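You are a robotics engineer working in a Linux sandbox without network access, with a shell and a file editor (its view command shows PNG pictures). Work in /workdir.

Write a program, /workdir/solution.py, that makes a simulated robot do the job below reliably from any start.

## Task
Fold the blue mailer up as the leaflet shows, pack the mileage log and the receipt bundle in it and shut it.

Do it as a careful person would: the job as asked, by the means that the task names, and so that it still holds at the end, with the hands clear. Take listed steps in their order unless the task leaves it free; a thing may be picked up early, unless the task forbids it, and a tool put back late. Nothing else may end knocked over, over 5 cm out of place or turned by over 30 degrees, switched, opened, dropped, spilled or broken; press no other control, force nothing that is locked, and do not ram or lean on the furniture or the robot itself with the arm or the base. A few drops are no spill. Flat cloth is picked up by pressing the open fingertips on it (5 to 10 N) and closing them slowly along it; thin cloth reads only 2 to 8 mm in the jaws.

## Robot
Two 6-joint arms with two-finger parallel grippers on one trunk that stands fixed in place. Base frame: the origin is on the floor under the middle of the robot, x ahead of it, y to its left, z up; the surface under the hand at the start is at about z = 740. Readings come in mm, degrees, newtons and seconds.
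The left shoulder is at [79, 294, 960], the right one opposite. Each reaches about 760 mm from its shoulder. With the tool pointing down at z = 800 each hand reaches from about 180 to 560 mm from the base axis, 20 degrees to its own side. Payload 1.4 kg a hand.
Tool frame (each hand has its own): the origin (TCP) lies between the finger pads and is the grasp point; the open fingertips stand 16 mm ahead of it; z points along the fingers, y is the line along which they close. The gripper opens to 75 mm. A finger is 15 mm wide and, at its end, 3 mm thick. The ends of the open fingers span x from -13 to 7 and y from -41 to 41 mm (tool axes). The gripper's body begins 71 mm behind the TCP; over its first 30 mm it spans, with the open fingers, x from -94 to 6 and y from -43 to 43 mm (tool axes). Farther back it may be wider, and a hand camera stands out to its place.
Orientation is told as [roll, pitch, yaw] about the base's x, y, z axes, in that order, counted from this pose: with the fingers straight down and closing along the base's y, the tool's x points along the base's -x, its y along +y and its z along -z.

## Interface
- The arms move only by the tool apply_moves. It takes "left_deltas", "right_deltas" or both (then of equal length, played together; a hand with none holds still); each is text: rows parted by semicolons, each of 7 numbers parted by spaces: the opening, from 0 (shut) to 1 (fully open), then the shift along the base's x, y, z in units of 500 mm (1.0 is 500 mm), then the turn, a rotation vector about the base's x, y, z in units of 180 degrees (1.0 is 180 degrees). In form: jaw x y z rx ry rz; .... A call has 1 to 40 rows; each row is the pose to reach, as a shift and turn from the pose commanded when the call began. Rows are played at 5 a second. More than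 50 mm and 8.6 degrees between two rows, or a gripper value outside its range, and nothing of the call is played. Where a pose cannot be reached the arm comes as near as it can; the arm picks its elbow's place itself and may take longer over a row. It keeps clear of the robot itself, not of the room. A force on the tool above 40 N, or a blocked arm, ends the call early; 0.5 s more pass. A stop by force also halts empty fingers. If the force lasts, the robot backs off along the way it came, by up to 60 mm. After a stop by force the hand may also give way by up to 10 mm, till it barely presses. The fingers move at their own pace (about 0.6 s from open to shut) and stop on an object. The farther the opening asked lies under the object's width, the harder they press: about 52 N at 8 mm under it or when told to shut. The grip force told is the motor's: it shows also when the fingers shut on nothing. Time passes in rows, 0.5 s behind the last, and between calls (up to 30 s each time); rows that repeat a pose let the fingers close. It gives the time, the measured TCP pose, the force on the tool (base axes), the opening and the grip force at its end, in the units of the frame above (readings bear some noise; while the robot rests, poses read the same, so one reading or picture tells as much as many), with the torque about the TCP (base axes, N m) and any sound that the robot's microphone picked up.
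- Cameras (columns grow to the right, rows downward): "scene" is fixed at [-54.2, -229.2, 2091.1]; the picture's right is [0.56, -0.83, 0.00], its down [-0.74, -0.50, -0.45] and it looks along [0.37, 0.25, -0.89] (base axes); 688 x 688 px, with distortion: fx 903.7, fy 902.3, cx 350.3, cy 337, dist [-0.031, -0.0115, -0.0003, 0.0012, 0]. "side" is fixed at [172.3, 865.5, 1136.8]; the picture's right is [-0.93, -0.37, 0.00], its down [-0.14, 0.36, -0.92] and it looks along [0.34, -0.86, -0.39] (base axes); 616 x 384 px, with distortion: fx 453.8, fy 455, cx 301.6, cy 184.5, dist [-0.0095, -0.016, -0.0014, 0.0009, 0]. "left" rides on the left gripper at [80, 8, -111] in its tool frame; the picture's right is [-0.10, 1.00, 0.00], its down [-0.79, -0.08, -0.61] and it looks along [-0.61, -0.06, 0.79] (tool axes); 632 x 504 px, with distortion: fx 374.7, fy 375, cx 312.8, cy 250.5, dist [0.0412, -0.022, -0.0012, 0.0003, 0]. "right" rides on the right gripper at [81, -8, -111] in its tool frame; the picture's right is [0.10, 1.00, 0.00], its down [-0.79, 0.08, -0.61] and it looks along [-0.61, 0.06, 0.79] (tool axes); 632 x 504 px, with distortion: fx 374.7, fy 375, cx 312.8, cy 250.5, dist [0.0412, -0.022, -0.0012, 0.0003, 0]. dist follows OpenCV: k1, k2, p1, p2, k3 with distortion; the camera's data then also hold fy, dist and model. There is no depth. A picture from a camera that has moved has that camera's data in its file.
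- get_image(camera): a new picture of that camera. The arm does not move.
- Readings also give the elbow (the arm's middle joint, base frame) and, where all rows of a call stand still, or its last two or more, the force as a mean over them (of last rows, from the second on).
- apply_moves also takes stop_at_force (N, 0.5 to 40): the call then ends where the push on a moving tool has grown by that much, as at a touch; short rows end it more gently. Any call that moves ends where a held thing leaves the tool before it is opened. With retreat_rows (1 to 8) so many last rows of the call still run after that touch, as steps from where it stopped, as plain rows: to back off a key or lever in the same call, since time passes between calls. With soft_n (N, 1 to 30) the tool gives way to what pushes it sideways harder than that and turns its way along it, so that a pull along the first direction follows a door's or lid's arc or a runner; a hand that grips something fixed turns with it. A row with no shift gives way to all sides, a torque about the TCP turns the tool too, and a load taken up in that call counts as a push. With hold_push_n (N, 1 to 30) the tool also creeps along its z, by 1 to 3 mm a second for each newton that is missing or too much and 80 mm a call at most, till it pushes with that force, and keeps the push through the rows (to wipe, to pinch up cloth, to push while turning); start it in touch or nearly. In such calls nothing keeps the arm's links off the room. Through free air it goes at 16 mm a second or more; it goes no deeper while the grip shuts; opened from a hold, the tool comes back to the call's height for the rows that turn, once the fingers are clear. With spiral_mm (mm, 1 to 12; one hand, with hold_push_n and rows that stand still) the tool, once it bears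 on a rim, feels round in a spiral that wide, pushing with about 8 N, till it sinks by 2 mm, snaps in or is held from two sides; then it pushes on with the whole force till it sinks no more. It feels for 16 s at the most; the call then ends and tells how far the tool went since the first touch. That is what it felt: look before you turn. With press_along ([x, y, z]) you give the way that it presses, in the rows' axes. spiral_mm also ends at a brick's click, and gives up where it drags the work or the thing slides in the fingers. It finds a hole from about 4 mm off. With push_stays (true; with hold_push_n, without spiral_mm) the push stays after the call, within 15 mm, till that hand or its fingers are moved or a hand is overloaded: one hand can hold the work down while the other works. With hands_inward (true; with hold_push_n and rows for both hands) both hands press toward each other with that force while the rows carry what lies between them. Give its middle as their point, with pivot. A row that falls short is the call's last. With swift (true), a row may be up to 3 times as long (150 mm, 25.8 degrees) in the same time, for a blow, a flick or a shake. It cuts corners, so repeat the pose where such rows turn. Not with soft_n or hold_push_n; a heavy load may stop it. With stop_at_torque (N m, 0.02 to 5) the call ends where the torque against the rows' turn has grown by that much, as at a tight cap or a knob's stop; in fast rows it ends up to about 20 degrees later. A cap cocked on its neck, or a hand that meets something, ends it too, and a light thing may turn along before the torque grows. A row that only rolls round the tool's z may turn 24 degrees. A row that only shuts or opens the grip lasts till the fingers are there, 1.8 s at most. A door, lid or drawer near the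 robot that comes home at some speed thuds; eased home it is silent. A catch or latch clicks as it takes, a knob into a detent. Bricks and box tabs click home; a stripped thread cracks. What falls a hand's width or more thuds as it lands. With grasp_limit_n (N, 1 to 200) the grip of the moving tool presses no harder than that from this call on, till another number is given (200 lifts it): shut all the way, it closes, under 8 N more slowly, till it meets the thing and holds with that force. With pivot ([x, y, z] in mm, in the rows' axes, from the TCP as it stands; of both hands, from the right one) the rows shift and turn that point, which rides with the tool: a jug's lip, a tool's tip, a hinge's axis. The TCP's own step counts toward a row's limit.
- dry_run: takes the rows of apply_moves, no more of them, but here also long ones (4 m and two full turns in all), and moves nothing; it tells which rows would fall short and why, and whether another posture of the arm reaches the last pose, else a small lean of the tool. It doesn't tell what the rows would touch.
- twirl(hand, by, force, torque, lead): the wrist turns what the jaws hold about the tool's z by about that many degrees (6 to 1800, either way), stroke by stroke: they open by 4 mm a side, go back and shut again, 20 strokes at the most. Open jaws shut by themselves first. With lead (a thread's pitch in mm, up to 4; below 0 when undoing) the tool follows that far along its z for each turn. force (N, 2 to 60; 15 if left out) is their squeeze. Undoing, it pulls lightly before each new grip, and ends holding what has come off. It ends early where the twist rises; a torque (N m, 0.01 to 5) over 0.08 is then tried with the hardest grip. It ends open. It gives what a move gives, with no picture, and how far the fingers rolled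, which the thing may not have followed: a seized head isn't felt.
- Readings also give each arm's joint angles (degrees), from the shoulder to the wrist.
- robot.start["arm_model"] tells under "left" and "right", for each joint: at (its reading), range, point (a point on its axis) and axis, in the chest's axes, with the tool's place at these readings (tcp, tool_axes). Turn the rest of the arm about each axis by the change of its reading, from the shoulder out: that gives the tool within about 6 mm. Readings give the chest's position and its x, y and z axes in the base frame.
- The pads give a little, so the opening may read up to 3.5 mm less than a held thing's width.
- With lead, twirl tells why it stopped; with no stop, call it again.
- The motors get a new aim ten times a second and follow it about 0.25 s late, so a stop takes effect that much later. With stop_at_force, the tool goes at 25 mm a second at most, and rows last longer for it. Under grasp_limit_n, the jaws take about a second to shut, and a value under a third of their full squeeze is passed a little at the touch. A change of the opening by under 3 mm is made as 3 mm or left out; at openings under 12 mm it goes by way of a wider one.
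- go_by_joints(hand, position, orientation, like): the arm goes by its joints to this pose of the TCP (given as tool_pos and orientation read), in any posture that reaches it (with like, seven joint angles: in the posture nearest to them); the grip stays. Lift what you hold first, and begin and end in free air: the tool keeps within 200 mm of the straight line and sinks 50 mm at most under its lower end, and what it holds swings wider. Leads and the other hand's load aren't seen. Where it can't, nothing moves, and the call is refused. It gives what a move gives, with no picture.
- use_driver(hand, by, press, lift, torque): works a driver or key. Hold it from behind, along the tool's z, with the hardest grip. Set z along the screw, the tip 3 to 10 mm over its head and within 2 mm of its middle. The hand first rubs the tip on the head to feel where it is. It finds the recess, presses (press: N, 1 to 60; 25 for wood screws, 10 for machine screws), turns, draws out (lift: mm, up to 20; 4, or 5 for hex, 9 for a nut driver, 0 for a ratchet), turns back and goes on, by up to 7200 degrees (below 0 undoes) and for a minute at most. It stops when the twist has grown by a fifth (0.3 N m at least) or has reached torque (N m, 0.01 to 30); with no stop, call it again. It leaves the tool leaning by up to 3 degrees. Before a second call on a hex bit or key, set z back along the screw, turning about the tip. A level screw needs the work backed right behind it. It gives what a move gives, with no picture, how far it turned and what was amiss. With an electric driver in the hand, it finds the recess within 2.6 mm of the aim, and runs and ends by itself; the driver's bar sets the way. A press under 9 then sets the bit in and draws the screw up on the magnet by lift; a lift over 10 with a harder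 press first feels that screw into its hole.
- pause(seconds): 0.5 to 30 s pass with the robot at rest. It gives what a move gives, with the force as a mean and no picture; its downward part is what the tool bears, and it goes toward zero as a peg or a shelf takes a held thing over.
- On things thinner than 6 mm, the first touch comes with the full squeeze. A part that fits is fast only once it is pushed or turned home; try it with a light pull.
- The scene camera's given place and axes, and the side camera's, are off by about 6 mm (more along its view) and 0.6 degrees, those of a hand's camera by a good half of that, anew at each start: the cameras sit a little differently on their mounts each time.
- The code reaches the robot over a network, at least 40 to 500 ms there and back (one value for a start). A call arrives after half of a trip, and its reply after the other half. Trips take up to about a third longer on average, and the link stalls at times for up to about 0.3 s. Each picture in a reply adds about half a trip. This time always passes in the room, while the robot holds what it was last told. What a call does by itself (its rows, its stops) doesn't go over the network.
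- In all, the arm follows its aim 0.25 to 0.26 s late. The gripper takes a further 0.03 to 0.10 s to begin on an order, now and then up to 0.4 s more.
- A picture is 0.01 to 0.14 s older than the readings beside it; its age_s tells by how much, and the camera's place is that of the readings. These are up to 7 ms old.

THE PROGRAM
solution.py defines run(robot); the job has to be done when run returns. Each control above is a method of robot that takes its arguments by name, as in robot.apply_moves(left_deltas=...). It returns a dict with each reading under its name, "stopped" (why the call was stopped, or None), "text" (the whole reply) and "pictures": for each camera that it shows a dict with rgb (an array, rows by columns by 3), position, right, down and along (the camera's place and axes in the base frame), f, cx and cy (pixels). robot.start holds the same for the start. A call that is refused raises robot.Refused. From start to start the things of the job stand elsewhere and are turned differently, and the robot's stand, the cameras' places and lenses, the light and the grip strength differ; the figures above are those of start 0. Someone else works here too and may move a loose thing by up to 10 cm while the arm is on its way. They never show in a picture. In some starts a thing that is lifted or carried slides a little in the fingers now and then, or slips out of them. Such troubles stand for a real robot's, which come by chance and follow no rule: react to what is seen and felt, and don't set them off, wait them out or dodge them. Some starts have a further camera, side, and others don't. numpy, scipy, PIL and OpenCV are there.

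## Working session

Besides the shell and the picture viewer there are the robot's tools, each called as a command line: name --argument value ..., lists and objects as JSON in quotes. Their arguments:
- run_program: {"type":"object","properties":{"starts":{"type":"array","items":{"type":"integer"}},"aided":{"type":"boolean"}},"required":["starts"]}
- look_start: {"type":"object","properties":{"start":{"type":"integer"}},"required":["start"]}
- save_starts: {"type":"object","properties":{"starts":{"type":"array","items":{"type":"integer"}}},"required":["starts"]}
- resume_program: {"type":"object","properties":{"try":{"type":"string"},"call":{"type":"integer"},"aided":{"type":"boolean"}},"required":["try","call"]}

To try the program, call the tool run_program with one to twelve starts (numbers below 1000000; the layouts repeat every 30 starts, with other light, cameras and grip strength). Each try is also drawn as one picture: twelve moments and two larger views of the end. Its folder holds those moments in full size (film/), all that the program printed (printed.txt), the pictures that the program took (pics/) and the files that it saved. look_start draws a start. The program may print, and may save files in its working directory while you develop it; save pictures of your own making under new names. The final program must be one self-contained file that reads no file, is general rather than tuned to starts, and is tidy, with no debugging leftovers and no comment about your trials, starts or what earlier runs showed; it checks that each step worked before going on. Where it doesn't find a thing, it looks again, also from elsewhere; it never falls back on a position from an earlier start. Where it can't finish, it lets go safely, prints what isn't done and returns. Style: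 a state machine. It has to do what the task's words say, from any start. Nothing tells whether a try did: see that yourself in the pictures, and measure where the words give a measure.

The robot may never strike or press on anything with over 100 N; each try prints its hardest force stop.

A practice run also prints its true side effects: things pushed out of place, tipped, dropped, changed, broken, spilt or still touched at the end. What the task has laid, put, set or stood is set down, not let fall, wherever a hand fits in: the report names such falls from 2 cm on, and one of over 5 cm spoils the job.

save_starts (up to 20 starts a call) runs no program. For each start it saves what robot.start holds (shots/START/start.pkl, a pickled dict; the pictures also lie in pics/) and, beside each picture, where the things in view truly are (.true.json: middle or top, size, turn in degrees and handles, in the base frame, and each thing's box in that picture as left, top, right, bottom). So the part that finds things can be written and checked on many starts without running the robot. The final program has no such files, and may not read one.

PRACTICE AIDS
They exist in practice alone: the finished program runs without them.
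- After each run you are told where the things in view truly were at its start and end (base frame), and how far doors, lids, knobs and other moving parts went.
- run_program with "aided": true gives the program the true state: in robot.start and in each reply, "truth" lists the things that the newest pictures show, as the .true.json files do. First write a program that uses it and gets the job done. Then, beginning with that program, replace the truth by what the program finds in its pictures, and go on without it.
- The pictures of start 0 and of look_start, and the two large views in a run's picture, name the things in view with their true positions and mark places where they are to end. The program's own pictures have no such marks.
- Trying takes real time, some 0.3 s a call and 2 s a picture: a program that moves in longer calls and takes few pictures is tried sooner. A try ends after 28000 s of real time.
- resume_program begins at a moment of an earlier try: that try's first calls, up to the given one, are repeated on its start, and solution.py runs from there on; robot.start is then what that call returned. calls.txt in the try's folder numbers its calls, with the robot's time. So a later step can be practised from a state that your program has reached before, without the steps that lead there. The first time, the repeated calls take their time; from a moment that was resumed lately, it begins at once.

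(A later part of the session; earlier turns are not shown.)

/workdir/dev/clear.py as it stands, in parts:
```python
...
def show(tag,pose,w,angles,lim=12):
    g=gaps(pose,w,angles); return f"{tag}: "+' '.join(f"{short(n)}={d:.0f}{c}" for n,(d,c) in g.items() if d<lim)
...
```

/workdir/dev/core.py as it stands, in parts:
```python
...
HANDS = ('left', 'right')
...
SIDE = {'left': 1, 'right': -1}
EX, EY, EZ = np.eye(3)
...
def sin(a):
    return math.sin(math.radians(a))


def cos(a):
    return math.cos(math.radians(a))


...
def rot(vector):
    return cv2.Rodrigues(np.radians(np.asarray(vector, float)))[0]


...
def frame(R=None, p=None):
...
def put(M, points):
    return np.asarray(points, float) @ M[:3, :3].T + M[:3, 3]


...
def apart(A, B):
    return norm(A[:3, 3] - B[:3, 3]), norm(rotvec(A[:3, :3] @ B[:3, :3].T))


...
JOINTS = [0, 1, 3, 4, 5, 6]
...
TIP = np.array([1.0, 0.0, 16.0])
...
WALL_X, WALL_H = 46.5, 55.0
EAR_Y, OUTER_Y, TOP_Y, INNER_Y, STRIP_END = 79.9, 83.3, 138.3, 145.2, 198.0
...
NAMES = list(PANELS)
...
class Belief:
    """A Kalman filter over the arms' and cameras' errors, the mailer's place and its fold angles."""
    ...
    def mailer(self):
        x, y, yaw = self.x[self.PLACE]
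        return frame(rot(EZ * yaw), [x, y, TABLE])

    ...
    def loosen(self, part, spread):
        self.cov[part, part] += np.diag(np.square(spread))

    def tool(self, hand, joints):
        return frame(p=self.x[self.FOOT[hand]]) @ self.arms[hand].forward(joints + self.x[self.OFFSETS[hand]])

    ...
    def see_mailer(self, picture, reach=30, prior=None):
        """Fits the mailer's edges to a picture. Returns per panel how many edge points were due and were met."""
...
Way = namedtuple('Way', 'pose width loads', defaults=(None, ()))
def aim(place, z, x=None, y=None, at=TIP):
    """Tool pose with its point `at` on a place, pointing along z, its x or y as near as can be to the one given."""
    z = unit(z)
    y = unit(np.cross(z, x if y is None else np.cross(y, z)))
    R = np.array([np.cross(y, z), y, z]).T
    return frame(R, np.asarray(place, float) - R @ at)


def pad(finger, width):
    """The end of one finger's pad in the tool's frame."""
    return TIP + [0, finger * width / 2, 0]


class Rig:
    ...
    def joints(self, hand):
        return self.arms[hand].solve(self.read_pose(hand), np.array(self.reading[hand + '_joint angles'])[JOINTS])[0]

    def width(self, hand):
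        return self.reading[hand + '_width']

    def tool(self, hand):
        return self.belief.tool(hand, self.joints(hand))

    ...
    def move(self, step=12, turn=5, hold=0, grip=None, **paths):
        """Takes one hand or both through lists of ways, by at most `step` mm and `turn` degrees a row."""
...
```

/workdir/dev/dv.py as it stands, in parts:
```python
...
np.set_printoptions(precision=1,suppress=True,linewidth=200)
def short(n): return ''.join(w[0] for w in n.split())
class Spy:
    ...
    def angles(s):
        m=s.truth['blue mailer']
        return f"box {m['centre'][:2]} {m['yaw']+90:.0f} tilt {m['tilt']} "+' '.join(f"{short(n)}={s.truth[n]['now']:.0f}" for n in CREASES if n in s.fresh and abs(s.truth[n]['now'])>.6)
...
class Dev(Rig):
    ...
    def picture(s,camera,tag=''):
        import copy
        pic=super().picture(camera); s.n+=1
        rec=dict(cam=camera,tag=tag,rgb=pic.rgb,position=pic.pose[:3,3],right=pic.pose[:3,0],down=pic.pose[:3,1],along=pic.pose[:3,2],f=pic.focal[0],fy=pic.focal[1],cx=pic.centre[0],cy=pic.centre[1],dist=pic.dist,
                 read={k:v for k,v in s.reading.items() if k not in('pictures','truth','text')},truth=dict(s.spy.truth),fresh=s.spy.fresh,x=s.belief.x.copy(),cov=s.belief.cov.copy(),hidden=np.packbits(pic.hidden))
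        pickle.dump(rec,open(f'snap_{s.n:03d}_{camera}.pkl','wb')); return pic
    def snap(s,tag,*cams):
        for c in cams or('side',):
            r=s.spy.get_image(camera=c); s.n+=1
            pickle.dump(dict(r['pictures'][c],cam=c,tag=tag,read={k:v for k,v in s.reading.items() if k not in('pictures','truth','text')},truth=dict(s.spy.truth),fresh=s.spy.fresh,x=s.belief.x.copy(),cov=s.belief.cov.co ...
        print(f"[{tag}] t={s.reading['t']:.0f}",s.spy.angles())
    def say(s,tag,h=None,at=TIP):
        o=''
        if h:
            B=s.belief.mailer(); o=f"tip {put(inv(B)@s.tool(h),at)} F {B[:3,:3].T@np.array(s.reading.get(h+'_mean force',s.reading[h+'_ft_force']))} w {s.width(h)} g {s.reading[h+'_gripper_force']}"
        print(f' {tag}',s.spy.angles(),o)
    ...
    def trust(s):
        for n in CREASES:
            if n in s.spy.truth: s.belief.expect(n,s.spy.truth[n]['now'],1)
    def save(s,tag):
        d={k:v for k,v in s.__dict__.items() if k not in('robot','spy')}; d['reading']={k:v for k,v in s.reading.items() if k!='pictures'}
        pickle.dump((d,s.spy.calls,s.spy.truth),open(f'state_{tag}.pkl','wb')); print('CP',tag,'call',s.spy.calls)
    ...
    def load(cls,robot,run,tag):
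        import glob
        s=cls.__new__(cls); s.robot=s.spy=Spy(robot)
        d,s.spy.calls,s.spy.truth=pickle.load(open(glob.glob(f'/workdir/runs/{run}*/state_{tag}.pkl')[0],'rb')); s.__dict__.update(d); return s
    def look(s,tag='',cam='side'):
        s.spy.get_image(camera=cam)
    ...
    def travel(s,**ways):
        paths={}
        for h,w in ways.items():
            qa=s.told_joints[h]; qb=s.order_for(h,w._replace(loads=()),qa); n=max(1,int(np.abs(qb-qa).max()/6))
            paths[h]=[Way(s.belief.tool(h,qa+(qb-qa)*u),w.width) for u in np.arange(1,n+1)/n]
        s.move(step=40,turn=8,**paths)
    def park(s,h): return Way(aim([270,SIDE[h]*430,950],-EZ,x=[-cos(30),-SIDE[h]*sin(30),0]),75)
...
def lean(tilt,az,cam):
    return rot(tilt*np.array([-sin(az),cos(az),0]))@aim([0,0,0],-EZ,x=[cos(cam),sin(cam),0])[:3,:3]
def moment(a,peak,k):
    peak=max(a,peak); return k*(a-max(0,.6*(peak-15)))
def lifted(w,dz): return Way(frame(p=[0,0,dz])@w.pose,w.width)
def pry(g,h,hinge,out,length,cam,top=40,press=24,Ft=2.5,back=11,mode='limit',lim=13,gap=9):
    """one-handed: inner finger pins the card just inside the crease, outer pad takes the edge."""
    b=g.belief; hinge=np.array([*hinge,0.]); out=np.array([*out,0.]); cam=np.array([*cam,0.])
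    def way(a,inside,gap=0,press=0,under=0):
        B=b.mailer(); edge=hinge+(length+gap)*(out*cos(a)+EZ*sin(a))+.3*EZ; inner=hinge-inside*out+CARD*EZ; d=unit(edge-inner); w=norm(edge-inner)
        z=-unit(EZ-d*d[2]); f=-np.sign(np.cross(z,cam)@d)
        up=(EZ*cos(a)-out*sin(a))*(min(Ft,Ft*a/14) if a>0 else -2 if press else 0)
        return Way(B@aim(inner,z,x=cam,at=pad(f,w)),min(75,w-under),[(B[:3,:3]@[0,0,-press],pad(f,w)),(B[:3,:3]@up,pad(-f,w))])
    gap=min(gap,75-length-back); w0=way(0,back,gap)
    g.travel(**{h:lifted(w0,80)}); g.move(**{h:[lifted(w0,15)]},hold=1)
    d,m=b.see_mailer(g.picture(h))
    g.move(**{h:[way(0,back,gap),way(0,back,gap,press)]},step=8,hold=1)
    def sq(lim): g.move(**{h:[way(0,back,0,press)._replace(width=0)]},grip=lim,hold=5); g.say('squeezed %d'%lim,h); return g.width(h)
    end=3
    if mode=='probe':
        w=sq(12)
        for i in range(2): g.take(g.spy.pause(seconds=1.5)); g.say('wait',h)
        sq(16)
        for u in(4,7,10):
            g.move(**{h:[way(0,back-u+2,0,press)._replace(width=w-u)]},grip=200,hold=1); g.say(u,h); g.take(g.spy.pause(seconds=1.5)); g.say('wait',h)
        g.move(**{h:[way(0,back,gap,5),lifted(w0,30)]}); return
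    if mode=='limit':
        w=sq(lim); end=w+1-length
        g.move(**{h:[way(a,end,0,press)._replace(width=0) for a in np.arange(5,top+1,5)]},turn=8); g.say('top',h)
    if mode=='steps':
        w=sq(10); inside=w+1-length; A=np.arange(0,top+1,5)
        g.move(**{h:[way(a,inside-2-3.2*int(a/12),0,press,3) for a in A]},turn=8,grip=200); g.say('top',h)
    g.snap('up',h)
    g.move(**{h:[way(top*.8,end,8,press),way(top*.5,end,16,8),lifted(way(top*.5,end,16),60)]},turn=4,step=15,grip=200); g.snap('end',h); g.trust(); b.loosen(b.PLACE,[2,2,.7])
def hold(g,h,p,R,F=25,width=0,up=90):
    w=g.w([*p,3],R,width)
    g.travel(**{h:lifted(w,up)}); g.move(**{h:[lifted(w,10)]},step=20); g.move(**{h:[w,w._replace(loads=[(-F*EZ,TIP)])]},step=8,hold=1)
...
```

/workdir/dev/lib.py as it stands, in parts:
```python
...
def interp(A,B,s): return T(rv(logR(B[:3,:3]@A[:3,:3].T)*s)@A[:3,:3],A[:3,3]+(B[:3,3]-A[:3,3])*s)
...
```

resume_program --try "020_start27" --call 25 --aided true

```text
start 27: the program ran to its end; ended at 46 s after 0 calls; force stops 0; side effects: none; picture: runs/023_start27/film.png
truly, at the start (base frame, mm): blue mailer middle [377.0, 93.0, 741.0], turned -98.0 degrees; mileage log middle [536.0, -284.0, 752.0], turned -127.0 degrees; blue mailer inside top [381.0, 93.0, 743.0], turned -98.0 degrees; receipt bundle middle [461.0, -219.0, 752.0], turned -136.0 degrees; blue mailer front wall middle [304.0, 103.0, 741.0], turned to 0.0 degrees (shut 90.0, open 0.0); blue mailer right front ear middle [292.0, 4.0, 741.0], turned to -0.0 degrees (shut 90.0, open 0.0); blue mailer right outer wall middle [362.0, -17.0, 741.0], turned to -0.0 degrees (shut 90.0, open 0.0); blue mailer left front ear middle [319.0, 202.0, 741.0], turned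 to -0.0 degrees (shut 90.0, open 0.0); blue mailer back wall middle [451.0, 83.0, 741.0], turned to -0.0 degrees (shut 90.0, open 0.0); blue mailer left outer wall middle [392.0, 203.0, 741.0], turned to -0.0 degrees (shut 90.0, open 0.0); blue mailer right wall top middle [358.0, -47.0, 741.0], turned to -0.0 degrees (shut 90.0, open 0.0); blue mailer right back ear middle [436.0, -15.0, 741.0], turned to 0.0 degrees (shut 90.0, open 0.0); blue mailer left wall top middle [396.0, 234.0, 741.0], turned to -0.0 degrees (shut 90.0, open 0.0); blue mailer right inner wall middle [354.0, -77.0, 741.0], turned to -0.0 degrees (shut 90.0, open 0.0); blue mailer left back ear middle [462.0, 183.0, 741.0], turned to 0.0 degrees (shut 90.0, open 0.0); blue mailer left inner wall middle [400.0, 264.0, 741.0], turned to -0.0 degrees (shut 90.0, open 0.0)
truly, at the end (base frame, mm): blue mailer middle [377.0, 93.0, 741.0], turned -98.0 degrees; mileage log middle [536.0, -284.0, 752.0], turned -127.0 degrees; blue mailer inside top [381.0, 93.0, 743.0], turned -98.0 degrees; receipt bundle middle [461.0, -219.0, 752.0], turned -136.0 degrees; blue mailer left inner wall middle [400.0, 264.0, 741.0], turned to -0.0 degrees (shut 90.0, open 0.0); blue mailer left wall top middle [396.0, 234.0, 741.0], turned to -0.0 degrees (shut 90.0, open 0.0); blue mailer left front ear middle [319.0, 202.0, 741.0], turned to -0.0 degrees (shut 90.0, open 0.0); blue mailer left outer wall middle [392.0, 203.0, 741.0], turned to -0.0 degrees (shut 90.0, open 0.0); records tray middle [499.0, -251.0, 745.0], turned -131.0 degrees; blue mailer left back ear middle [462.0, 183.0, 741.0], turned to 0.0 degrees (shut 90.0, open 0.0); blue mailer front wall middle [304.0, 103.0, 741.0], turned to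 0.0 degrees (shut 90.0, open 0.0); blue mailer left lid wing middle [535.0, 165.0, 741.0], turned to 0.0 degrees (shut 90.0, open 0.0); blue mailer right inner wall middle [354.0, -77.0, 741.0], turned to -0.0 degrees (shut 90.0, open 0.0); blue mailer back wall middle [451.0, 83.0, 741.0], turned to -0.0 degrees (shut 90.0, open 0.0)
truly, parts that move: blue mailer front wall turns from 90 (shut) to 0 (open) degrees: 0 at the start, 0 to 0 on the way, 0 at the end; blue mailer right front ear turns from 90 (shut) to 0 (open) degrees: -0 at the start, -0 to -0 on the way, -0 at the end; blue mailer right outer wall turns from 90 (shut) to 0 (open) degrees: -0 at the start, -0 to -0 on the way, -0 at the end; blue mailer left front ear turns from 90 (shut) to 0 (open) degrees: -0 at the start, -0 to -0 on the way, -0 at the end; blue mailer back wall turns from 90 (shut) to 0 (open) degrees: -0 at the start, -0 to -0 on the way, -0 at the end; blue mailer left outer wall turns from 90 (shut) to 0 (open) degrees: -0 at the start, -0 to -0 on the way, -0 at the end; blue mailer right wall top turns from 90 (shut) to 0 (open) degrees: -0 at the start, -0 to -0 on the way, -0 at the end; blue mailer right back ear turns from 90 (shut) to 0 (open) degrees: 0 at the start, 0 to 0 on the way, 0 at the end
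```

```bash
/workdir/lg; cd /workdir; python3 dev/sheet.py -n 4 -w 400 -s 9 20
```

```text
/workdir/runs/023_start27
0,1),45.5,(-1,0),mode='limit',back=10,press=30,top=45)
    ~~~^^^^^^^^^^^^^^^^^^^^^^^^^^^^^^^^^^^^^^^^^^^^^^^^^^^^^^^^^^^^^^^^^^^^^^^^^^^^^^
  File "/workdir/dev/dv.py", line 98, in pry
    g.travel(**{h:lifted(w0,80)}); g.move(**{h:[lifted(w0,15)]},hold=1)
    ~~~~~~~~^^^^^^^^^^^^^^^^^^^^^
  File "/workdir/dev/dv.py", line 66, in travel
    qa=s.told_joints[h]; qb=s.order_for(h,w._replace(loads=()),qa); n=max(1,int(np.abs(qb-qa).max()/6))
                            ~~~~~~~~~~~^^^^^^^^^^^^^^^^^^^^^^^^^^^
  File "/workdir/dev/core.py", line 563, in order_for
    raise Trouble(f'the {hand} hand cannot reach {way.pose[:3, 3].round()}')
core.Trouble: the left hand cannot reach [537. 169. 838.]

/workdir/runs/023_start27Traceback (most recent call last):
  File "/workdir/dev/sheet.py", line 25, in <module>
    sheet(run,a.c.split(',') if a.c else None,a.s,a.n,a.w)
    ~~~~~^^^^^^^^^^^^^^^^^^^^^^^^^^^^^^^^^^^^^^^^^^^^^^^^^
  File "/workdir/dev/sheet.py", line 21, in sheet
    cv2.imwrite(out,np.vstack([np.hstack(ims[i:i+cols]) for i in range(0,len(ims),cols)]))
                    ~~~~~~~~~^^^^^^^^^^^^^^^^^^^^^^^^^^^^^^^^^^^^^^^^^^^^^^^^^^^^^^^^^^^^
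    return _nx.concatenate(arrs, 0, dtype=dtype, casting=casting)
           ~~~~~~~~~~~~~~~^^^^^^^^^^^^^^^^^^^^^^^^^^^^^^^^^^^^^^^
ValueError: need at least one array to concatenate
```

```bash
cd /workdir/dev; cat > fake.py <<'E'
"""kinematic dry run of exp.run: python3 fake.py"""
import dv,os,sys,core,numpy as np
from core import *
import clear
class Fake:
    class Refused(Exception): pass
    start={}
def play(s,rows,grip):
    for h,part in rows.items():
        prev=s.told[h]
        for pose,w,q in part:
            d=apart(prev,pose); prev=pose
            if d[0]>49 or d[1]>8.5: print('BIG ROW',d)
        s.told[h],s.told_width[h],s.told_joints[h]=part[-1]
    s.reading['t']+=len(part)*.2+.8
def rep(s,tag,*a,**k):
    B=inv(s.belief.mailer()); o=f'{tag}'
    for h in HANDS:
        w=s.goal[h]
        if norm((B@w.pose)[:2,3])<230 and w.pose[2,3]<930: o+=f"  {h[0].upper()} {put(B@w.pose,TIP)} q{s.told_joints[h].round()}"+clear.show('',B@w.pose,w.width,s.belief.angles(),5)
    print(o)
D=dv.Dev; D.play=play; D.snap=D.say=rep; D.look=D.save=D.trust=lambda *a,**k:None; D.picture=lambda *a,**k:None
D.tool=lambda s,h:s.goal[h].pose; D.joints=lambda s,h:s.told_joints[h]; D.width=lambda s,h:s.told_width[h] or s.lastw.get(h,0) if hasattr(s,'lastw') else max(s.told_width[h],55)
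Belief.see_mailer=lambda *a,**k:(np.ones(len(NAMES)),np.ones(len(NAMES))); Belief.see_fingertips=lambda *a:None
dv.FAKE=True
import exp; exp.FAKE=True; exp.run(Fake())
E
python3 - <<'E'
s=open('/workdir/dev/dv.py').read()
s=s.replace("lim=13,gap=9):","lim=13,gap=9,out_load=6,check=True):").replace("else -2 if press else 0)","else -out_load if press else 0)")
s=s.replace("    end=3\n    if mode=='probe'","""    def tips(tag):
        if FAKE or not check: return
        x,c=b.x.copy(),b.cov.copy(); b.loosen(b.OFFSETS[h],[.5]*6); b.loosen(b.PLACE,[3,3,1]); d,m=b.see_mailer(g.picture(h),20); M=inv(b.mailer())@g.tool(h)
        print('  ',tag,'true tips',put(M,pad(1,g.width(h))),put(M,pad(-1,g.width(h))),d.sum(),m.sum()); b.x,b.cov=x,c
    tips('landed')
    end=3
    if mode=='probe'""").replace("w=sq(lim); end=w+1-length","w=sq(lim); end=w+1-length; tips('squeezed')").replace("def short(n)","FAKE=False\ndef short(n)")
open('/workdir/dev/dv.py','w').write(s)
E
cat > exp.py <<'E'
from dv import *
def run(robot):
    g=Dev.load(robot,'020','cal'); b=g.belief
    pry(g,'left',(WALL_X,91),(1,0),52.6,(0,1),mode='limit',back=14,press=28,top=40,lim=13,gap=3.5)
    g.save('one')
    pry(g,'left',(WALL_X,91),(1,0),52.6,(0,1),mode='limit',back=14,press=28,top=40,lim=13,gap=3.5,out_load=9)
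E
python3 fake.py
```

```text
squeezed 13  L [65.8 91.   1.7] q[ 24.  57.  94.  36.  83. -73.]: bw=5f lbe=-1f
top  L [64.9 91.  18.6] q[ 30.  37. 139.  -3.  94. -66.]: 
up  L [64.9 91.  18.6] q[ 30.  37. 139.  -3.  94. -66.]: 
end  L [77.  91.  73.4] q[ 26.  27. 109.  25.  96. -72.]: 
squeezed 13  L [65.8 91.   1.7] q[ 24.  57.  95.  36.  82. -73.]: bw=5f lbe=-1f
top  L [64.9 91.  18.6] q[ 30.  37. 139.  -3.  94. -66.]: 
up  L [64.9 91.  18.6] q[ 30.  37. 139.  -3.  94. -66.]: 
end  L [77.  91.  73.4] q[ 26.  27. 109.  25.  96. -72.]: 
```

resume_program --try "020_start27" --call 25 --aided true

```text
start 27: the program ran to its end; ended at 86 s after 22 calls; force stops 0; side effects: none; picture: runs/024_start27/film.png
truly, at the start (base frame, mm): blue mailer middle [377.0, 93.0, 741.0], turned -98.0 degrees; mileage log middle [536.0, -284.0, 752.0], turned -127.0 degrees; blue mailer inside top [381.0, 93.0, 743.0], turned -98.0 degrees; receipt bundle middle [461.0, -219.0, 752.0], turned -136.0 degrees; blue mailer front wall middle [304.0, 103.0, 741.0], turned to 0.0 degrees (shut 90.0, open 0.0); blue mailer right front ear middle [292.0, 4.0, 741.0], turned to -0.0 degrees (shut 90.0, open 0.0); blue mailer right outer wall middle [362.0, -17.0, 741.0], turned to -0.0 degrees (shut 90.0, open 0.0); blue mailer left front ear middle [319.0, 202.0, 741.0], turned to -0.0 degrees (shut 90.0, open 0.0); blue mailer back wall middle [451.0, 83.0, 741.0], turned to -0.0 degrees (shut 90.0, open 0.0); blue mailer left outer wall middle [392.0, 203.0, 741.0], turned to -0.0 degrees (shut 90.0, open 0.0); blue mailer right wall top middle [358.0, -47.0, 741.0], turned to -0.0 degrees (shut 90.0, open 0.0); blue mailer right back ear middle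 [436.0, -15.0, 741.0], turned to 0.0 degrees (shut 90.0, open 0.0); blue mailer left wall top middle [396.0, 234.0, 741.0], turned to -0.0 degrees (shut 90.0, open 0.0); blue mailer right inner wall middle [354.0, -77.0, 741.0], turned to -0.0 degrees (shut 90.0, open 0.0); blue mailer left back ear middle [462.0, 183.0, 741.0], turned to 0.0 degrees (shut 90.0, open 0.0); blue mailer left inner wall middle [400.0, 264.0, 741.0], turned to -0.0 degrees (shut 90.0, open 0.0)
truly, at the end (base frame, mm): blue mailer middle [375.0, 94.0, 742.0], turned -97.0 degrees; mileage log middle [536.0, -284.0, 752.0], turned -127.0 degrees; blue mailer inside top [379.0, 94.0, 743.0], turned -97.0 degrees; receipt bundle middle [461.0, -219.0, 752.0], turned -136.0 degrees; blue mailer left back ear middle [459.0, 184.0, 746.0], turned to 0.6 degrees (shut 90.0, open 0.0); blue mailer left lid wing middle [530.0, 167.0, 756.0], turned to -0.3 degrees (shut 90.0, open 0.0); blue mailer left outer wall middle [389.0, 204.0, 742.0], turned to 0.0 degrees (shut 90.0, open 0.0); blue mailer back wall middle [448.0, 85.0, 746.0], turned to 8.7 degrees (shut 90.0, open 0.0); blue mailer left wall top middle [393.0, 235.0, 742.0], turned to 0.1 degrees (shut 90.0, open 0.0); blue mailer lid middle [519.0, 76.0, 756.0], turned to -0.5 degrees (shut 90.0, open 0.0); blue mailer left inner wall middle [396.0, 265.0, 742.0], turned to -0.0 degrees (shut 90.0, open 0.0); blue mailer left front ear middle [315.0, 203.0, 742.0], turned to 0.2 degrees (shut 90.0, open 0.0); blue mailer tuck flap middle [586.0, 67.0, 766.0], turned to -0.0 degrees (shut 90.0, open 0.0); blue mailer front wall middle [302.0, 104.0, 742.0], turned to 0.0 degrees (shut 90.0, open 0.0); blue mailer right back ear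 middle [434.0, -14.0, 745.0], turned to -0.0 degrees (shut 90.0, open 0.0); blue mailer right lid wing middle [507.0, -15.0, 756.0], turned to -0.0 degrees (shut 90.0, open 0.0)
truly, parts that move: blue mailer front wall turns from 90 (shut) to 0 (open) degrees: 0 at the start, 0 to 0 on the way, 0 at the end; blue mailer right front ear turns from 90 (shut) to 0 (open) degrees: -0 at the start, -0 to -0 on the way, -0 at the end; blue mailer right outer wall turns from 90 (shut) to 0 (open) degrees: -0 at the start, -0 to -0 on the way, -0 at the end; blue mailer left front ear turns from 90 (shut) to 0 (open) degrees: -0 at the start, -0 to 0.2 on the way, 0.2 at the end; blue mailer back wall turns from 90 (shut) to 0 (open) degrees: -0 at the start, -0 to 8.7 on the way, 8.7 at the end; blue mailer left outer wall turns from 90 (shut) to 0 (open) degrees: -0 at the start, -0 to 0.1 on the way, 0 at the end; blue mailer right wall top turns from 90 (shut) to 0 (open) degrees: -0 at the start, -0 to -0 on the way, -0 at the end; blue mailer right back ear turns from 90 (shut) to 0 (open) degrees: 0 at the start, 0 to 0 on the way, -0 at the end
```

```bash
/workdir/lg
```

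```text
/workdir/runs/024_start27
   landed true tips [102.8  91.4   2. ] [33.  91.1  4.4] 80 74
 squeezed 13 box [377.0, 93.0] -8 tilt 0  tip [61.7 89.1 -4.6] F [ 3.  -0.9 30.7] w 65.9 g 7.7
   squeezed true tips [98.8 91.6  1.8] [32.9 91.3  4.4] 78 77
 top box [377.0, 93.0] -8 tilt 0 bw=3 l=-1 lbe=1 tip [36.6 91.1  4.1] F [ 1.1 -2.9 26.4] w 28.9 g 0.1
[up] t=64 box [377.0, 93.0] -8 tilt 0 bw=3 l=-1 lbe=1
[end] t=68 box [377.0, 93.0] -8 tilt 2 bw=4 l=-1 lbe=1
CP one call 36
   landed true tips [103.4  91.6   4.8] [33.8 92.   5.9] 79 75
 squeezed 13 box [377.0, 93.0] -8 tilt 0 bw=3 l=-1 lbe=1 tip [60.  89.8 -8.2] F [ 3.6 -1.1 32.3] w 65.1 g 13.7
   squeezed true tips [98.9 91.6  2.9] [33.8 91.8  4.9] 78 76
 top box [376.0, 93.0] -8 tilt 0 bw=8 tip [49.  87.6  9. ] F [ 1.5 -1.4 23.5] w 46.4 g 0.1
[up] t=82 box [376.0, 93.0] -8 tilt 0 bw=8
[end] t=86 box [375.0, 94.0] -7 tilt 0 bw=9
```

```bash
cd /workdir/dev; python3 - <<'E'
s=open('/workdir/dev/dv.py').read()
s=s.replace("out_load=6,check=True):","out_load=8,check=False,lim2=20,da=5):").replace("for a in np.arange(5,top+1,5)]},turn=8); g.say('top',h)","for a in np.arange(da,top+1,da)]},turn=8.4,grip=lim2); g.say('top',h)")
open('/workdir/dev/dv.py','w').write(s)
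E
cat > exp.py <<'E'
from dv import *
def run(robot):
    g=Dev.load(robot,'020','cal'); b=g.belief
    pry(g,'left',(WALL_X,90),(1,0),52.6,(0,1),back=15,press=28,top=42,gap=3.5,da=7)
    g.save('one')
    pry(g,'left',(-WALL_X,40),(-1,0),55,(0,1),back=13,press=28,top=42,gap=6,da=7)
    pry(g,'left',(0,TOP_Y),(0,1),59.7,(-1,0),back=9,press=28,top=49,gap=6,da=7)
    g.travel(left=g.park('left'))
    pry(g,'right',(0,-TOP_Y),(0,-1),59.7,(-1,0),back=9,press=28,top=49,gap=6,da=7)
    g.travel(right=g.park('right')); g.save('all')
E
python3 fake.py | tail -3
```

```text
up  L [  0.  159.7  24.2] q[ 29.  61.  88.  42. 121.  37.]: 
end  L [ -0.  174.6  77.3] q[ 17.  34.  99.  50. 114.  11.]: 
squeezed 13  R [   0.  -163.7    1.6] q[ 32.  54. 100.  35.  98.  41.]: riw=-1fTraceback (most recent call last):
  File "/workdir/dev/fake.py", line 26, in <module>
    import exp; exp.FAKE=True; exp.run(Fake())
                               ~~~~~~~^^^^^^^^
  File "/workdir/dev/exp.py", line 9, in run
    pry(g,'right',(0,-TOP_Y),(0,-1),59.7,(-1,0),back=9,press=28,top=49,gap=6,da=7)
    ~~~^^^^^^^^^^^^^^^^^^^^^^^^^^^^^^^^^^^^^^^^^^^^^^^^^^^^^^^^^^^^^^^^^^^^^^^^^^^
  File "/workdir/dev/dv.py", line 118, in pry
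    g.move(**{h:[way(a,end,0,press)._replace(width=0) for a in np.arange(da,top+1,da)]},turn=8.4,grip=lim2); g.say('top',h)
    ~~~~~~^^^^^^^^^^^^^^^^^^^^^^^^^^^^^^^^^^^^^^^^^^^^^^^^^^^^^^^^^^^^^^^^^^^^^^^^^^^^^^^^^^^^^^^^^^^^^^^^^
  File "/workdir/dev/core.py", line 574, in move
    q = self.order_for(hand, way, last[hand][2])
  File "/workdir/dev/core.py", line 563, in order_for
    raise Trouble(f'the {hand} hand cannot reach {way.pose[:3, 3].round()}')
core.Trouble: the right hand cannot reach [352. -61. 772.]
```

resume_program --try "020_start27" --call 25 --aided true

```text
start 27: the program ran to its end; ended at 63 s after 6 calls; force stops 0; side effects: none; picture: runs/025_start27/film.png
truly, at the start (base frame, mm): blue mailer middle [377.0, 93.0, 741.0], turned -98.0 degrees; mileage log middle [536.0, -284.0, 752.0], turned -127.0 degrees; blue mailer inside top [381.0, 93.0, 743.0], turned -98.0 degrees; receipt bundle middle [461.0, -219.0, 752.0], turned -136.0 degrees; blue mailer front wall middle [304.0, 103.0, 741.0], turned to 0.0 degrees (shut 90.0, open 0.0); blue mailer right front ear middle [292.0, 4.0, 741.0], turned to -0.0 degrees (shut 90.0, open 0.0); blue mailer right outer wall middle [362.0, -17.0, 741.0], turned to -0.0 degrees (shut 90.0, open 0.0); blue mailer left front ear middle [319.0, 202.0, 741.0], turned to -0.0 degrees (shut 90.0, open 0.0); blue mailer back wall middle [451.0, 83.0, 741.0], turned to -0.0 degrees (shut 90.0, open 0.0); blue mailer left outer wall middle [392.0, 203.0, 741.0], turned to -0.0 degrees (shut 90.0, open 0.0); blue mailer right wall top middle [358.0, -47.0, 741.0], turned to -0.0 degrees (shut 90.0, open 0.0); blue mailer right back ear middle [436.0, -15.0, 741.0],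 turned to 0.0 degrees (shut 90.0, open 0.0); blue mailer left wall top middle [396.0, 234.0, 741.0], turned to -0.0 degrees (shut 90.0, open 0.0); blue mailer right inner wall middle [354.0, -77.0, 741.0], turned to -0.0 degrees (shut 90.0, open 0.0); blue mailer left back ear middle [462.0, 183.0, 741.0], turned to 0.0 degrees (shut 90.0, open 0.0); blue mailer left inner wall middle [400.0, 264.0, 741.0], turned to -0.0 degrees (shut 90.0, open 0.0)
truly, at the end (base frame, mm): blue mailer middle [376.0, 94.0, 742.0], turned -98.0 degrees; mileage log middle [536.0, -284.0, 752.0], turned -127.0 degrees; blue mailer inside top [380.0, 93.0, 743.0], turned -98.0 degrees; receipt bundle middle [461.0, -219.0, 752.0], turned -136.0 degrees; blue mailer left back ear middle [461.0, 183.0, 746.0], turned to 0.9 degrees (shut 90.0, open 0.0); blue mailer left outer wall middle [392.0, 204.0, 742.0], turned to -0.0 degrees (shut 90.0, open 0.0); blue mailer left wall top middle [396.0, 234.0, 742.0], turned to 0.1 degrees (shut 90.0, open 0.0); blue mailer left lid wing middle [532.0, 164.0, 758.0], turned to 0.0 degrees (shut 90.0, open 0.0); blue mailer back wall middle [449.0, 83.0, 746.0], turned to 9.8 degrees (shut 90.0, open 0.0); blue mailer left inner wall middle [400.0, 264.0, 742.0], turned to -0.0 degrees (shut 90.0, open 0.0); blue mailer lid middle [520.0, 73.0, 758.0], turned to -0.3 degrees (shut 90.0, open 0.0); blue mailer left front ear middle [318.0, 203.0, 742.0], turned to 0.2 degrees (shut 90.0, open 0.0); blue mailer front wall middle [303.0, 104.0, 742.0], turned to 0.0 degrees (shut 90.0, open 0.0); blue mailer tuck flap middle [587.0, 64.0, 769.0], turned to -0.3 degrees (shut 90.0, open 0.0); blue mailer right back ear middle [433.0, -15.0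, 746.0], turned to -0.0 degrees (shut 90.0, open 0.0); blue mailer right lid wing middle [507.0, -17.0, 758.0], turned to 0.0 degrees (shut 90.0, open 0.0)
truly, parts that move: blue mailer front wall turns from 90 (shut) to 0 (open) degrees: 0 at the start, 0 to 0 on the way, 0 at the end; blue mailer right front ear turns from 90 (shut) to 0 (open) degrees: -0 at the start, -0 to -0 on the way, -0 at the end; blue mailer right outer wall turns from 90 (shut) to 0 (open) degrees: -0 at the start, -0 to -0 on the way, -0 at the end; blue mailer left front ear turns from 90 (shut) to 0 (open) degrees: -0 at the start, -0 to 0.2 on the way, 0.2 at the end; blue mailer back wall turns from 90 (shut) to 0 (open) degrees: -0 at the start, -0 to 9.8 on the way, 9.8 at the end; blue mailer left outer wall turns from 90 (shut) to 0 (open) degrees: -0 at the start, -0 to -0 on the way, -0 at the end; blue mailer right wall top turns from 90 (shut) to 0 (open) degrees: -0 at the start, -0 to -0 on the way, -0 at the end; blue mailer right back ear turns from 90 (shut) to 0 (open) degrees: 0 at the start, 0 to 0 on the way, -0 at the end
```

```bash
/workdir/lg
```

```text
/workdir/runs/025_start27
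 squeezed 13 box [378.0, 93.0] -8 tilt 0  tip [59.4 89.6 -7.9] F [ 1.7 -0.3 32. ] w 67.2 g 9.4
   >> 62.8 ['stops so far: 1', 'stopped in row 13 (left hand): the arm was blocked (hand on something outside); the commanded pose is now the measured one']
press)._replace(width=0) for a in np.arange(da,top+1,da)]},turn=8.4,grip=lim2); g.say('top',h)
    ~~~~~~^^^^^^^^^^^^^^^^^^^^^^^^^^^^^^^^^^^^^^^^^^^^^^^^^^^^^^^^^^^^^^^^^^^^^^^^^^^^^^^^^^^^^^^^^^^^^^^^^
  File "/workdir/dev/core.py", line 587, in move
    self.play({hand: rows[hand][first:first + 40] for hand in paths}, grip)
    ~~~~~~~~~^^^^^^^^^^^^^^^^^^^^^^^^^^^^^^^^^^^^^^^^^^^^^^^^^^^^^^^^^^^^^^
  File "/workdir/dev/core.py", line 604, in play
    raise Trouble(f'a move was cut short: {self.reading["stopped"] or "out of reach"}')
core.Trouble: a move was cut short: stopped in row 13 (left hand): the arm was blocked (hand on something outside); the commanded pose is now the measured one
```

```bash
cd /workdir/dev; cat > exp.py <<'E'
from dv import *
def run(robot):
    g=Dev.load(robot,'020','cal'); b=g.belief
    P=dict(press=25,top=35,lim2=17,out_load=7)
    pry(g,'left',(-24,-TOP_Y),(0,-1),59.7,(-1,0),back=9,gap=6,**P)
    pry(g,'left',(-24,TOP_Y),(0,1),59.7,(-1,0),back=9,gap=6,**P)
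    pry(g,'left',(-WALL_X,40),(-1,0),55,(0,1),back=13,gap=6,**P)
    pry(g,'left',(WALL_X,90),(1,0),52.6,(0,1),back=15,gap=3.5,**P)
    g.travel(left=g.park('left')); g.save('pried')
    hold(g,'right',(-22,30),lean(25,270,270),25,width=44); g.say('hold','right')
    h='left'
    def at(a,Y=70,load=1,r=63):
        R=lean(np.interp(a,(0,30),(55,58)),90,180)
        d=np.array([cos(a),0,sin(a)]); n=np.array([-sin(a),0,cos(a)])
        p=np.array([WALL_X,Y,1.5])+r*d-6*n*min(1,a/60)
        return g.w(p,R,0,loads=[(n*load*moment(a,0,5.5)/r,TIP)])
    w=at(0,128); g.travel(left=lifted(w,80)); g.move(left=[lifted(w,10),w,at(0,95),at(3,78)],step=6,hold=2); g.snap('under',h,'side'); g.say('in',h); p=0
    for a in range(15,106,15):
        g.move(left=[at(x) for x in np.arange(p+5,a+1,5)],step=8,hold=2); g.snap('',h,'side') if a in(45,105) else g.look(); g.say(a,h); p=a
    g.save('top')
    g.move(left=[at(x,load=max(0,(x-55)/50)) for x in np.arange(100,39,-5)]+[at(40,150,load=0)],step=8); g.snap('end',h,'side')
    g.trust(); g.save('A')
E
python3 fake.py | cut -c1-170 | tail -32
```

```text
squeezed 13  L [ -24.  -163.7    1.6] q[51. 72. 66. 48. 94. 44.]: riw=-1f
top  L [ -24.  -164.6   18.8] q[ 40.  52. 105.  17.  73.  35.]: 
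up  L [ -24.  -164.6   18.8] q[ 40.  52. 105.  17.  73.  35.]: 
end  L [ -24.  -176.2   73. ] q[47. 45. 78. 44. 78. 41.]: 
squeezed 13  L [-24.  163.7   1.6] q[  7.  42. 116.  23.  93.  -1.]: liw=-1f
top  L [-24.  164.6  18.8] q[ 25.  48. 106.  33. 114.  24.]: 
up  L [-24.  164.6  18.8] q[ 25.  48. 106.  33. 114.  24.]: 
end  L [-24.  176.2  73. ] q[ 14.  27. 108.  45. 106.   7.]: 
squeezed 13  L [-67.5  40.    1.6] q[ 42.  35. 129.  24.  82. -55.]: fw=-1f
top  L [-68.5  40.   17.4] q[ 33.  57.  88.  52.  76. -71.]: 
up  L [-68.5  40.   17.4] q[ 33.  57.  88.  52.  76. -71.]: 
end  L [-79.9  40.   72.3] q[ 38.  29. 106.  56.  83. -61.]: 
squeezed 13  L [65.3 90.   1.6] q[ 24.  56.  94.  37.  83. -73.]: bw=4f lbe=-1f
top  L [66.3 90.  16.7] q[ 30.  36. 134.   2.  94. -67.]: 
up  L [66.3 90.  16.7] q[ 30.  36. 134.   2.  94. -67.]: 
end  L [77.5 90.  72. ] q[ 26.  29. 105.  29.  95. -72.]: 
hold  R [-22.  30.   3.] q[ 52.  65.  79.  37.  80. -26.]: b=-1f fw=-1f
under  L [109.4  78.    4.5] q[  0.  74.  56.  58.  35. -12.]: bw=5f lbe=4f llw=0f  R [-22.  30.   3.] q[ 52.  65.  79.  37.  80. -26.]: b=-1f fw=-1f
in  L [109.4  78.    4.5] q[  0.  74.  56.  58.  35. -12.]: bw=5f lbe=4f llw=0f  R [-22.  30.   3.] q[ 52.  65.  79.  37.  80. -26.]: b=-1f fw=-1f
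15  L [107.7  70.   16.4] q[  1.  72.  58.  58.  33. -11.]:   R [-22.  30.   3.] q[ 52.  65.  79.  37.  80. -26.]: b=-1f fw=-1f
30  L [102.6  70.   30.4] q[  1.  69.  60.  60.  32. -12.]:   R [-22.  30.   3.] q[ 52.  65.  79.  37.  80. -26.]: b=-1f fw=-1f
  L [94.2 70.  42.9] q[  1.  66.  65.  60.  32. -12.]:   R [-22.  30.   3.] q[ 52.  65.  79.  37.  80. -26.]: b=-1f fw=-1f
45  L [94.2 70.  42.9] q[  1.  66.  65.  60.  32. -12.]:   R [-22.  30.   3.] q[ 52.  65.  79.  37.  80. -26.]: b=-1f fw=-1f
60  L [83.2 70.  53.1] q[  0.  62.  70.  59.  32. -13.]:   R [-22.  30.   3.] q[ 52.  65.  79.  37.  80. -26.]: b=-1f fw=-1f
75  L [68.6 70.  60.8] q[  0.  58.  77.  58.  33. -13.]:   R [-22.  30.   3.] q[ 52.  65.  79.  37.  80. -26.]: b=-1f fw=-1f
90  L [52.5 70.  64.5] q[  0.  55.  83.  56.  34. -14.]:   R [-22.  30.   3.] q[ 52.  65.  79.  37.  80. -26.]: b=-1f fw=-1f
  L [36.  70.  63.9] q[ -0.  53.  89.  53.  35. -15.]:   R [-22.  30.   3.] q[ 52.  65.  79.  37.  80. -26.]: b=-1f fw=-1f
105  L [36.  70.  63.9] q[ -0.  53.  89.  53.  35. -15.]:   R [-22.  30.   3.] q[ 52.  65.  79.  37.  80. -26.]: b=-1f fw=-1f
end  L [ 97.3 150.   38.9] q[ -9.  78.  42.  82.  36. -29.]:   R [-22.  30.   3.] q[ 52.  65.  79.  37.  80. -26.]: b=-1f fw=-1f
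```

resume_program --try "020_start27" --call 25 --aided true

```text
start 27: the program ran to its end; ended at 164 s after 63 calls; force stops 0; side effects: records box is still touched; picture: runs/026_start27/film.png
truly, at the start (base frame, mm): blue mailer middle [377.0, 93.0, 741.0], turned -98.0 degrees; mileage log middle [536.0, -284.0, 752.0], turned -127.0 degrees; blue mailer inside top [381.0, 93.0, 743.0], turned -98.0 degrees; receipt bundle middle [461.0, -219.0, 752.0], turned -136.0 degrees; blue mailer front wall middle [304.0, 103.0, 741.0], turned to 0.0 degrees (shut 90.0, open 0.0); blue mailer right front ear middle [292.0, 4.0, 741.0], turned to -0.0 degrees (shut 90.0, open 0.0); blue mailer right outer wall middle [362.0, -17.0, 741.0], turned to -0.0 degrees (shut 90.0, open 0.0); blue mailer left front ear middle [319.0, 202.0, 741.0], turned to -0.0 degrees (shut 90.0, open 0.0); blue mailer back wall middle [451.0, 83.0, 741.0], turned to -0.0 degrees (shut 90.0, open 0.0); blue mailer left outer wall middle [392.0, 203.0, 741.0], turned to -0.0 degrees (shut 90.0, open 0.0); blue mailer right wall top middle [358.0, -47.0, 741.0], turned to -0.0 degrees (shut 90.0, open 0.0); blue mailer right back ear middle [436.0, -15.0, 741.0], turned to 0.0 degrees (shut 90.0, open 0.0); blue mailer left wall top middle [396.0, 234.0, 741.0], turned to -0.0 degrees (shut 90.0, open 0.0); blue mailer right inner wall middle [354.0, -77.0, 741.0], turned to -0.0 degrees (shut 90.0, open 0.0); blue mailer left back ear middle [462.0, 183.0, 741.0], turned to 0.0 degrees (shut 90.0, open 0.0); blue mailer left inner wall middle [400.0, 264.0, 741.0], turned to -0.0 degrees (shut 90.0, open 0.0)
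truly, at the end (base frame, mm): blue mailer middle [374.0, 98.0, 741.0], turned -98.0 degrees; mileage log middle [536.0, -284.0, 752.0], turned -127.0 degrees; blue mailer inside top [378.0, 97.0, 743.0], turned -98.0 degrees; receipt bundle middle [461.0, -219.0, 752.0], turned -136.0 degrees; blue mailer front wall middle [301.0, 108.0, 746.0], turned to 9.6 degrees (shut 90.0, open 0.0); blue mailer left back ear middle [460.0, 187.0, 742.0], turned to 0.1 degrees (shut 90.0, open 0.0); blue mailer left outer wall middle [389.0, 208.0, 742.0], turned to 0.0 degrees (shut 90.0, open 0.0); blue mailer left front ear middle [316.0, 206.0, 746.0], turned to 0.0 degrees (shut 90.0, open 0.0); blue mailer left lid wing middle [532.0, 168.0, 741.0], turned to 0.0 degrees (shut 90.0, open 0.0); blue mailer back wall middle [448.0, 87.0, 741.0], turned to -0.0 degrees (shut 90.0, open 0.0); blue mailer left inner wall middle [398.0, 268.0, 744.0], turned to 5.8 degrees (shut 90.0, open 0.0); blue mailer left wall top middle [393.0, 238.0, 742.0], turned to 0.2 degrees (shut 90.0, open 0.0); blue mailer right front ear middle [289.0, 8.0, 746.0], turned to 0.0 degrees (shut 90.0, open 0.0); blue mailer right outer wall middle [359.0, -12.0, 742.0], turned to 0.0 degrees (shut 90.0, open 0.0); blue mailer right back ear middle [432.0, -11.0, 742.0], turned to 0.0 degrees (shut 90.0, open 0.0); blue mailer right wall top middle [355.0, -43.0, 742.0], turned to 0.6 degrees (shut 90.0, open 0.0)
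truly, parts that move: blue mailer front wall turns from 90 (shut) to 0 (open) degrees: 0 at the start, 0 to 9.6 on the way, 9.6 at the end; blue mailer right front ear turns from 90 (shut) to 0 (open) degrees: -0 at the start, -0 to -0 on the way, 0 at the end; blue mailer right outer wall turns from 90 (shut) to 0 (open) degrees: -0 at the start, -0.1 to 0.1 on the way, 0 at the end; blue mailer left front ear turns from 90 (shut) to 0 (open) degrees: -0 at the start, -0 to -0 on the way, 0 at the end; blue mailer back wall turns from 90 (shut) to 0 (open) degrees: -0 at the start, -0 to -0 on the way, -0 at the end; blue mailer left outer wall turns from 90 (shut) to 0 (open) degrees: -0 at the start, -0.1 to 0.1 on the way, 0 at the end; blue mailer right wall top turns from 90 (shut) to 0 (open) degrees: -0 at the start, -0 to 12.3 on the way, 0.6 at the end; blue mailer right back ear turns from 90 (shut) to 0 (open) degrees: 0 at the start, 0 to 0 on the way, 0 at the end
```

```bash
/workdir/lg | cut -c1-200
```

```text
/workdir/runs/026_start27
 squeezed 13 box [377.0, 91.0] -8 tilt 0  tip [ -27.3 -162.9   -4.2] F [ 0.2  0.1 29.2] w 69.4 g 13.9
 top box [377.0, 92.0] -8 tilt 0 rwt=12 riw=25 tip [ -28.  -157.9   14.3] F [-0.6 -4.5 17.5] w 61.0 g 7.2
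[up] t=62 box [377.0, 92.0] -8 tilt 0 rwt=12 riw=25
[end] t=66 box [378.0, 96.0] -8 tilt 0 riw=6
 squeezed 13 box [378.0, 99.0] -8 tilt 0  tip [-25.6 165.6  -1.4] F [ 1.1 -0.5 27.7] w 68.0 g 14.7
 top box [378.0, 98.0] -8 tilt 0 lwt=13 liw=24 tip [-22.8 160.   17.4] F [ 1.7  3.3 17.7] w 59.7 g 4.2
[up] t=78 box [378.0, 98.0] -8 tilt 0 lwt=13 liw=24
[end] t=81 box [378.0, 95.0] -8 tilt 0 liw=6
 squeezed 13 box [377.0, 96.0] -8 tilt 0 liw=6 tip [-77.1  41.8  -3.1] F [-1.3  0.3 28.2] w 68.0 g 14.0
 top box [377.0, 95.0] -8 tilt 0 fw=10 liw=6 tip [-63.3  40.2  14.7] F [ 1.5 -1.3 21.4] w 53.7 g 0.1
[up] t=97 box [377.0, 95.0] -8 tilt 0 fw=10 liw=6
[end] t=100 box [377.0, 96.0] -8 tilt 0 fw=10 liw=6
 squeezed 13 box [377.0, 96.0] -8 tilt 0 fw=10 liw=6 tip [68.1 84.9 -3.7] F [-1.3 -0.3 29. ] w 61.3 g 8.1
 top box [379.0, 96.0] -8 tilt 0 fw=10 liw=6 tip [35.8 86.3 -0.4] F [ 1.8 -2.1 18.4] w 0.0 g 1.4
[up] t=113 box [379.0, 96.0] -8 tilt 0 fw=10 liw=6
[end] t=117 box [374.0, 98.0] -7 tilt 0 fw=10 liw=6
CP pried call 62
 hold box [374.0, 98.0] -7 tilt 0 fw=10 liw=6 tip [-24.5  23.7   2. ] F [-0.7 -1.2 26. ] w 44.0 g 0.0
[under] t=144 box [374.0, 98.0] -7 tilt 0 fw=10 liw=6
 in box [374.0, 98.0] -7 tilt 0 fw=10 liw=6 tip [106.4  95.4   2.9] F [2.2 6.6 0.1] w 0.0 g 38.5
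 15 box [374.0, 98.0] -8 tilt 0 fw=10 liw=6 tip [103.7  69.5  18.1] F [ 4.5  1.6 -1.9] w 0.0 g 38.1
 30 box [374.0, 98.0] -8 tilt 0 fw=10 liw=6 tip [98.1 67.  34.8] F [ 1.6  0.7 -0.6] w 0.0 g 38.3
[] t=150 box [374.0, 98.0] -8 tilt 0 fw=10 liw=6
 45 box [374.0, 98.0] -8 tilt 0 fw=10 liw=6 tip [88.5 66.1 48. ] F [ 4.   1.  -1.4] w 0.0 g 38.7
 60 box [374.0, 98.0] -8 tilt 0 fw=10 liw=6 tip [71.3 64.9 57.6] F [ 3.5  1.  -1.2] w 0.0 g 38.6
 75 box [374.0, 98.0] -8 tilt 0 fw=10 liw=6 tip [53.4 64.3 63.2] F [ 3.3  1.1 -1.3] w 0.0 g 37.7
 90 box [374.0, 98.0] -8 tilt 0 fw=10 liw=6 tip [33.  65.9 64. ] F [ 2.6  1.1 -1.2] w 0.0 g 38.1
[] t=157 box [374.0, 98.0] -8 tilt 0 fw=10 liw=6
 105 box [374.0, 98.0] -8 tilt 0 fw=10 liw=6 tip [11.7 68.3 58.6] F [ 2.3  0.9 -0.8] w 0.0 g 38.4
CP top call 85
[end] t=163 box [374.0, 98.0] -8 tilt 0 fw=10 liw=6
CP A call 88
```

```bash
cd /workdir/dev; cat > exp.py <<'E'
from dv import *
def run(robot):
    g=Dev(robot); rng=np.random.default_rng(1); log=[]
    for c,R in (((330,250,900),(0,0,180)),((420,220,860),(30,90,180)),((300,230,880),(10,180,100))):
        W={h:aim(np.array(c)*[1,SIDE[h],1],-EZ,x=-EX) for h in HANDS}
        for h in HANDS: W[h][:3,:3]=lean(R[0],R[1]*SIDE[h],R[2]*SIDE[h])
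        g.travel(**{h:Way(W[h],40) for h in HANDS})
        for i in range(16):
            pre={h:(g.told_joints[h].copy(),g.joints(h)) for h in HANDS}; k=1 if i<12 else .25
            g.move(hold=i%2*2,**{h:[Way(frame(p=rng.normal(size=3)*15*k)@W[h]@frame(rot(rng.normal(size=3)*4*k)))] for h in HANDS})
            log.append({h:(*pre[h],g.told_joints[h].copy(),g.joints(h),np.array(g.reading[h+'_joint angles'])[JOINTS],g.reading[h+'_ft_force']) for h in HANDS})
    pickle.dump(log,open('lag.pkl','wb'))
E

```

```text
(no output)
```

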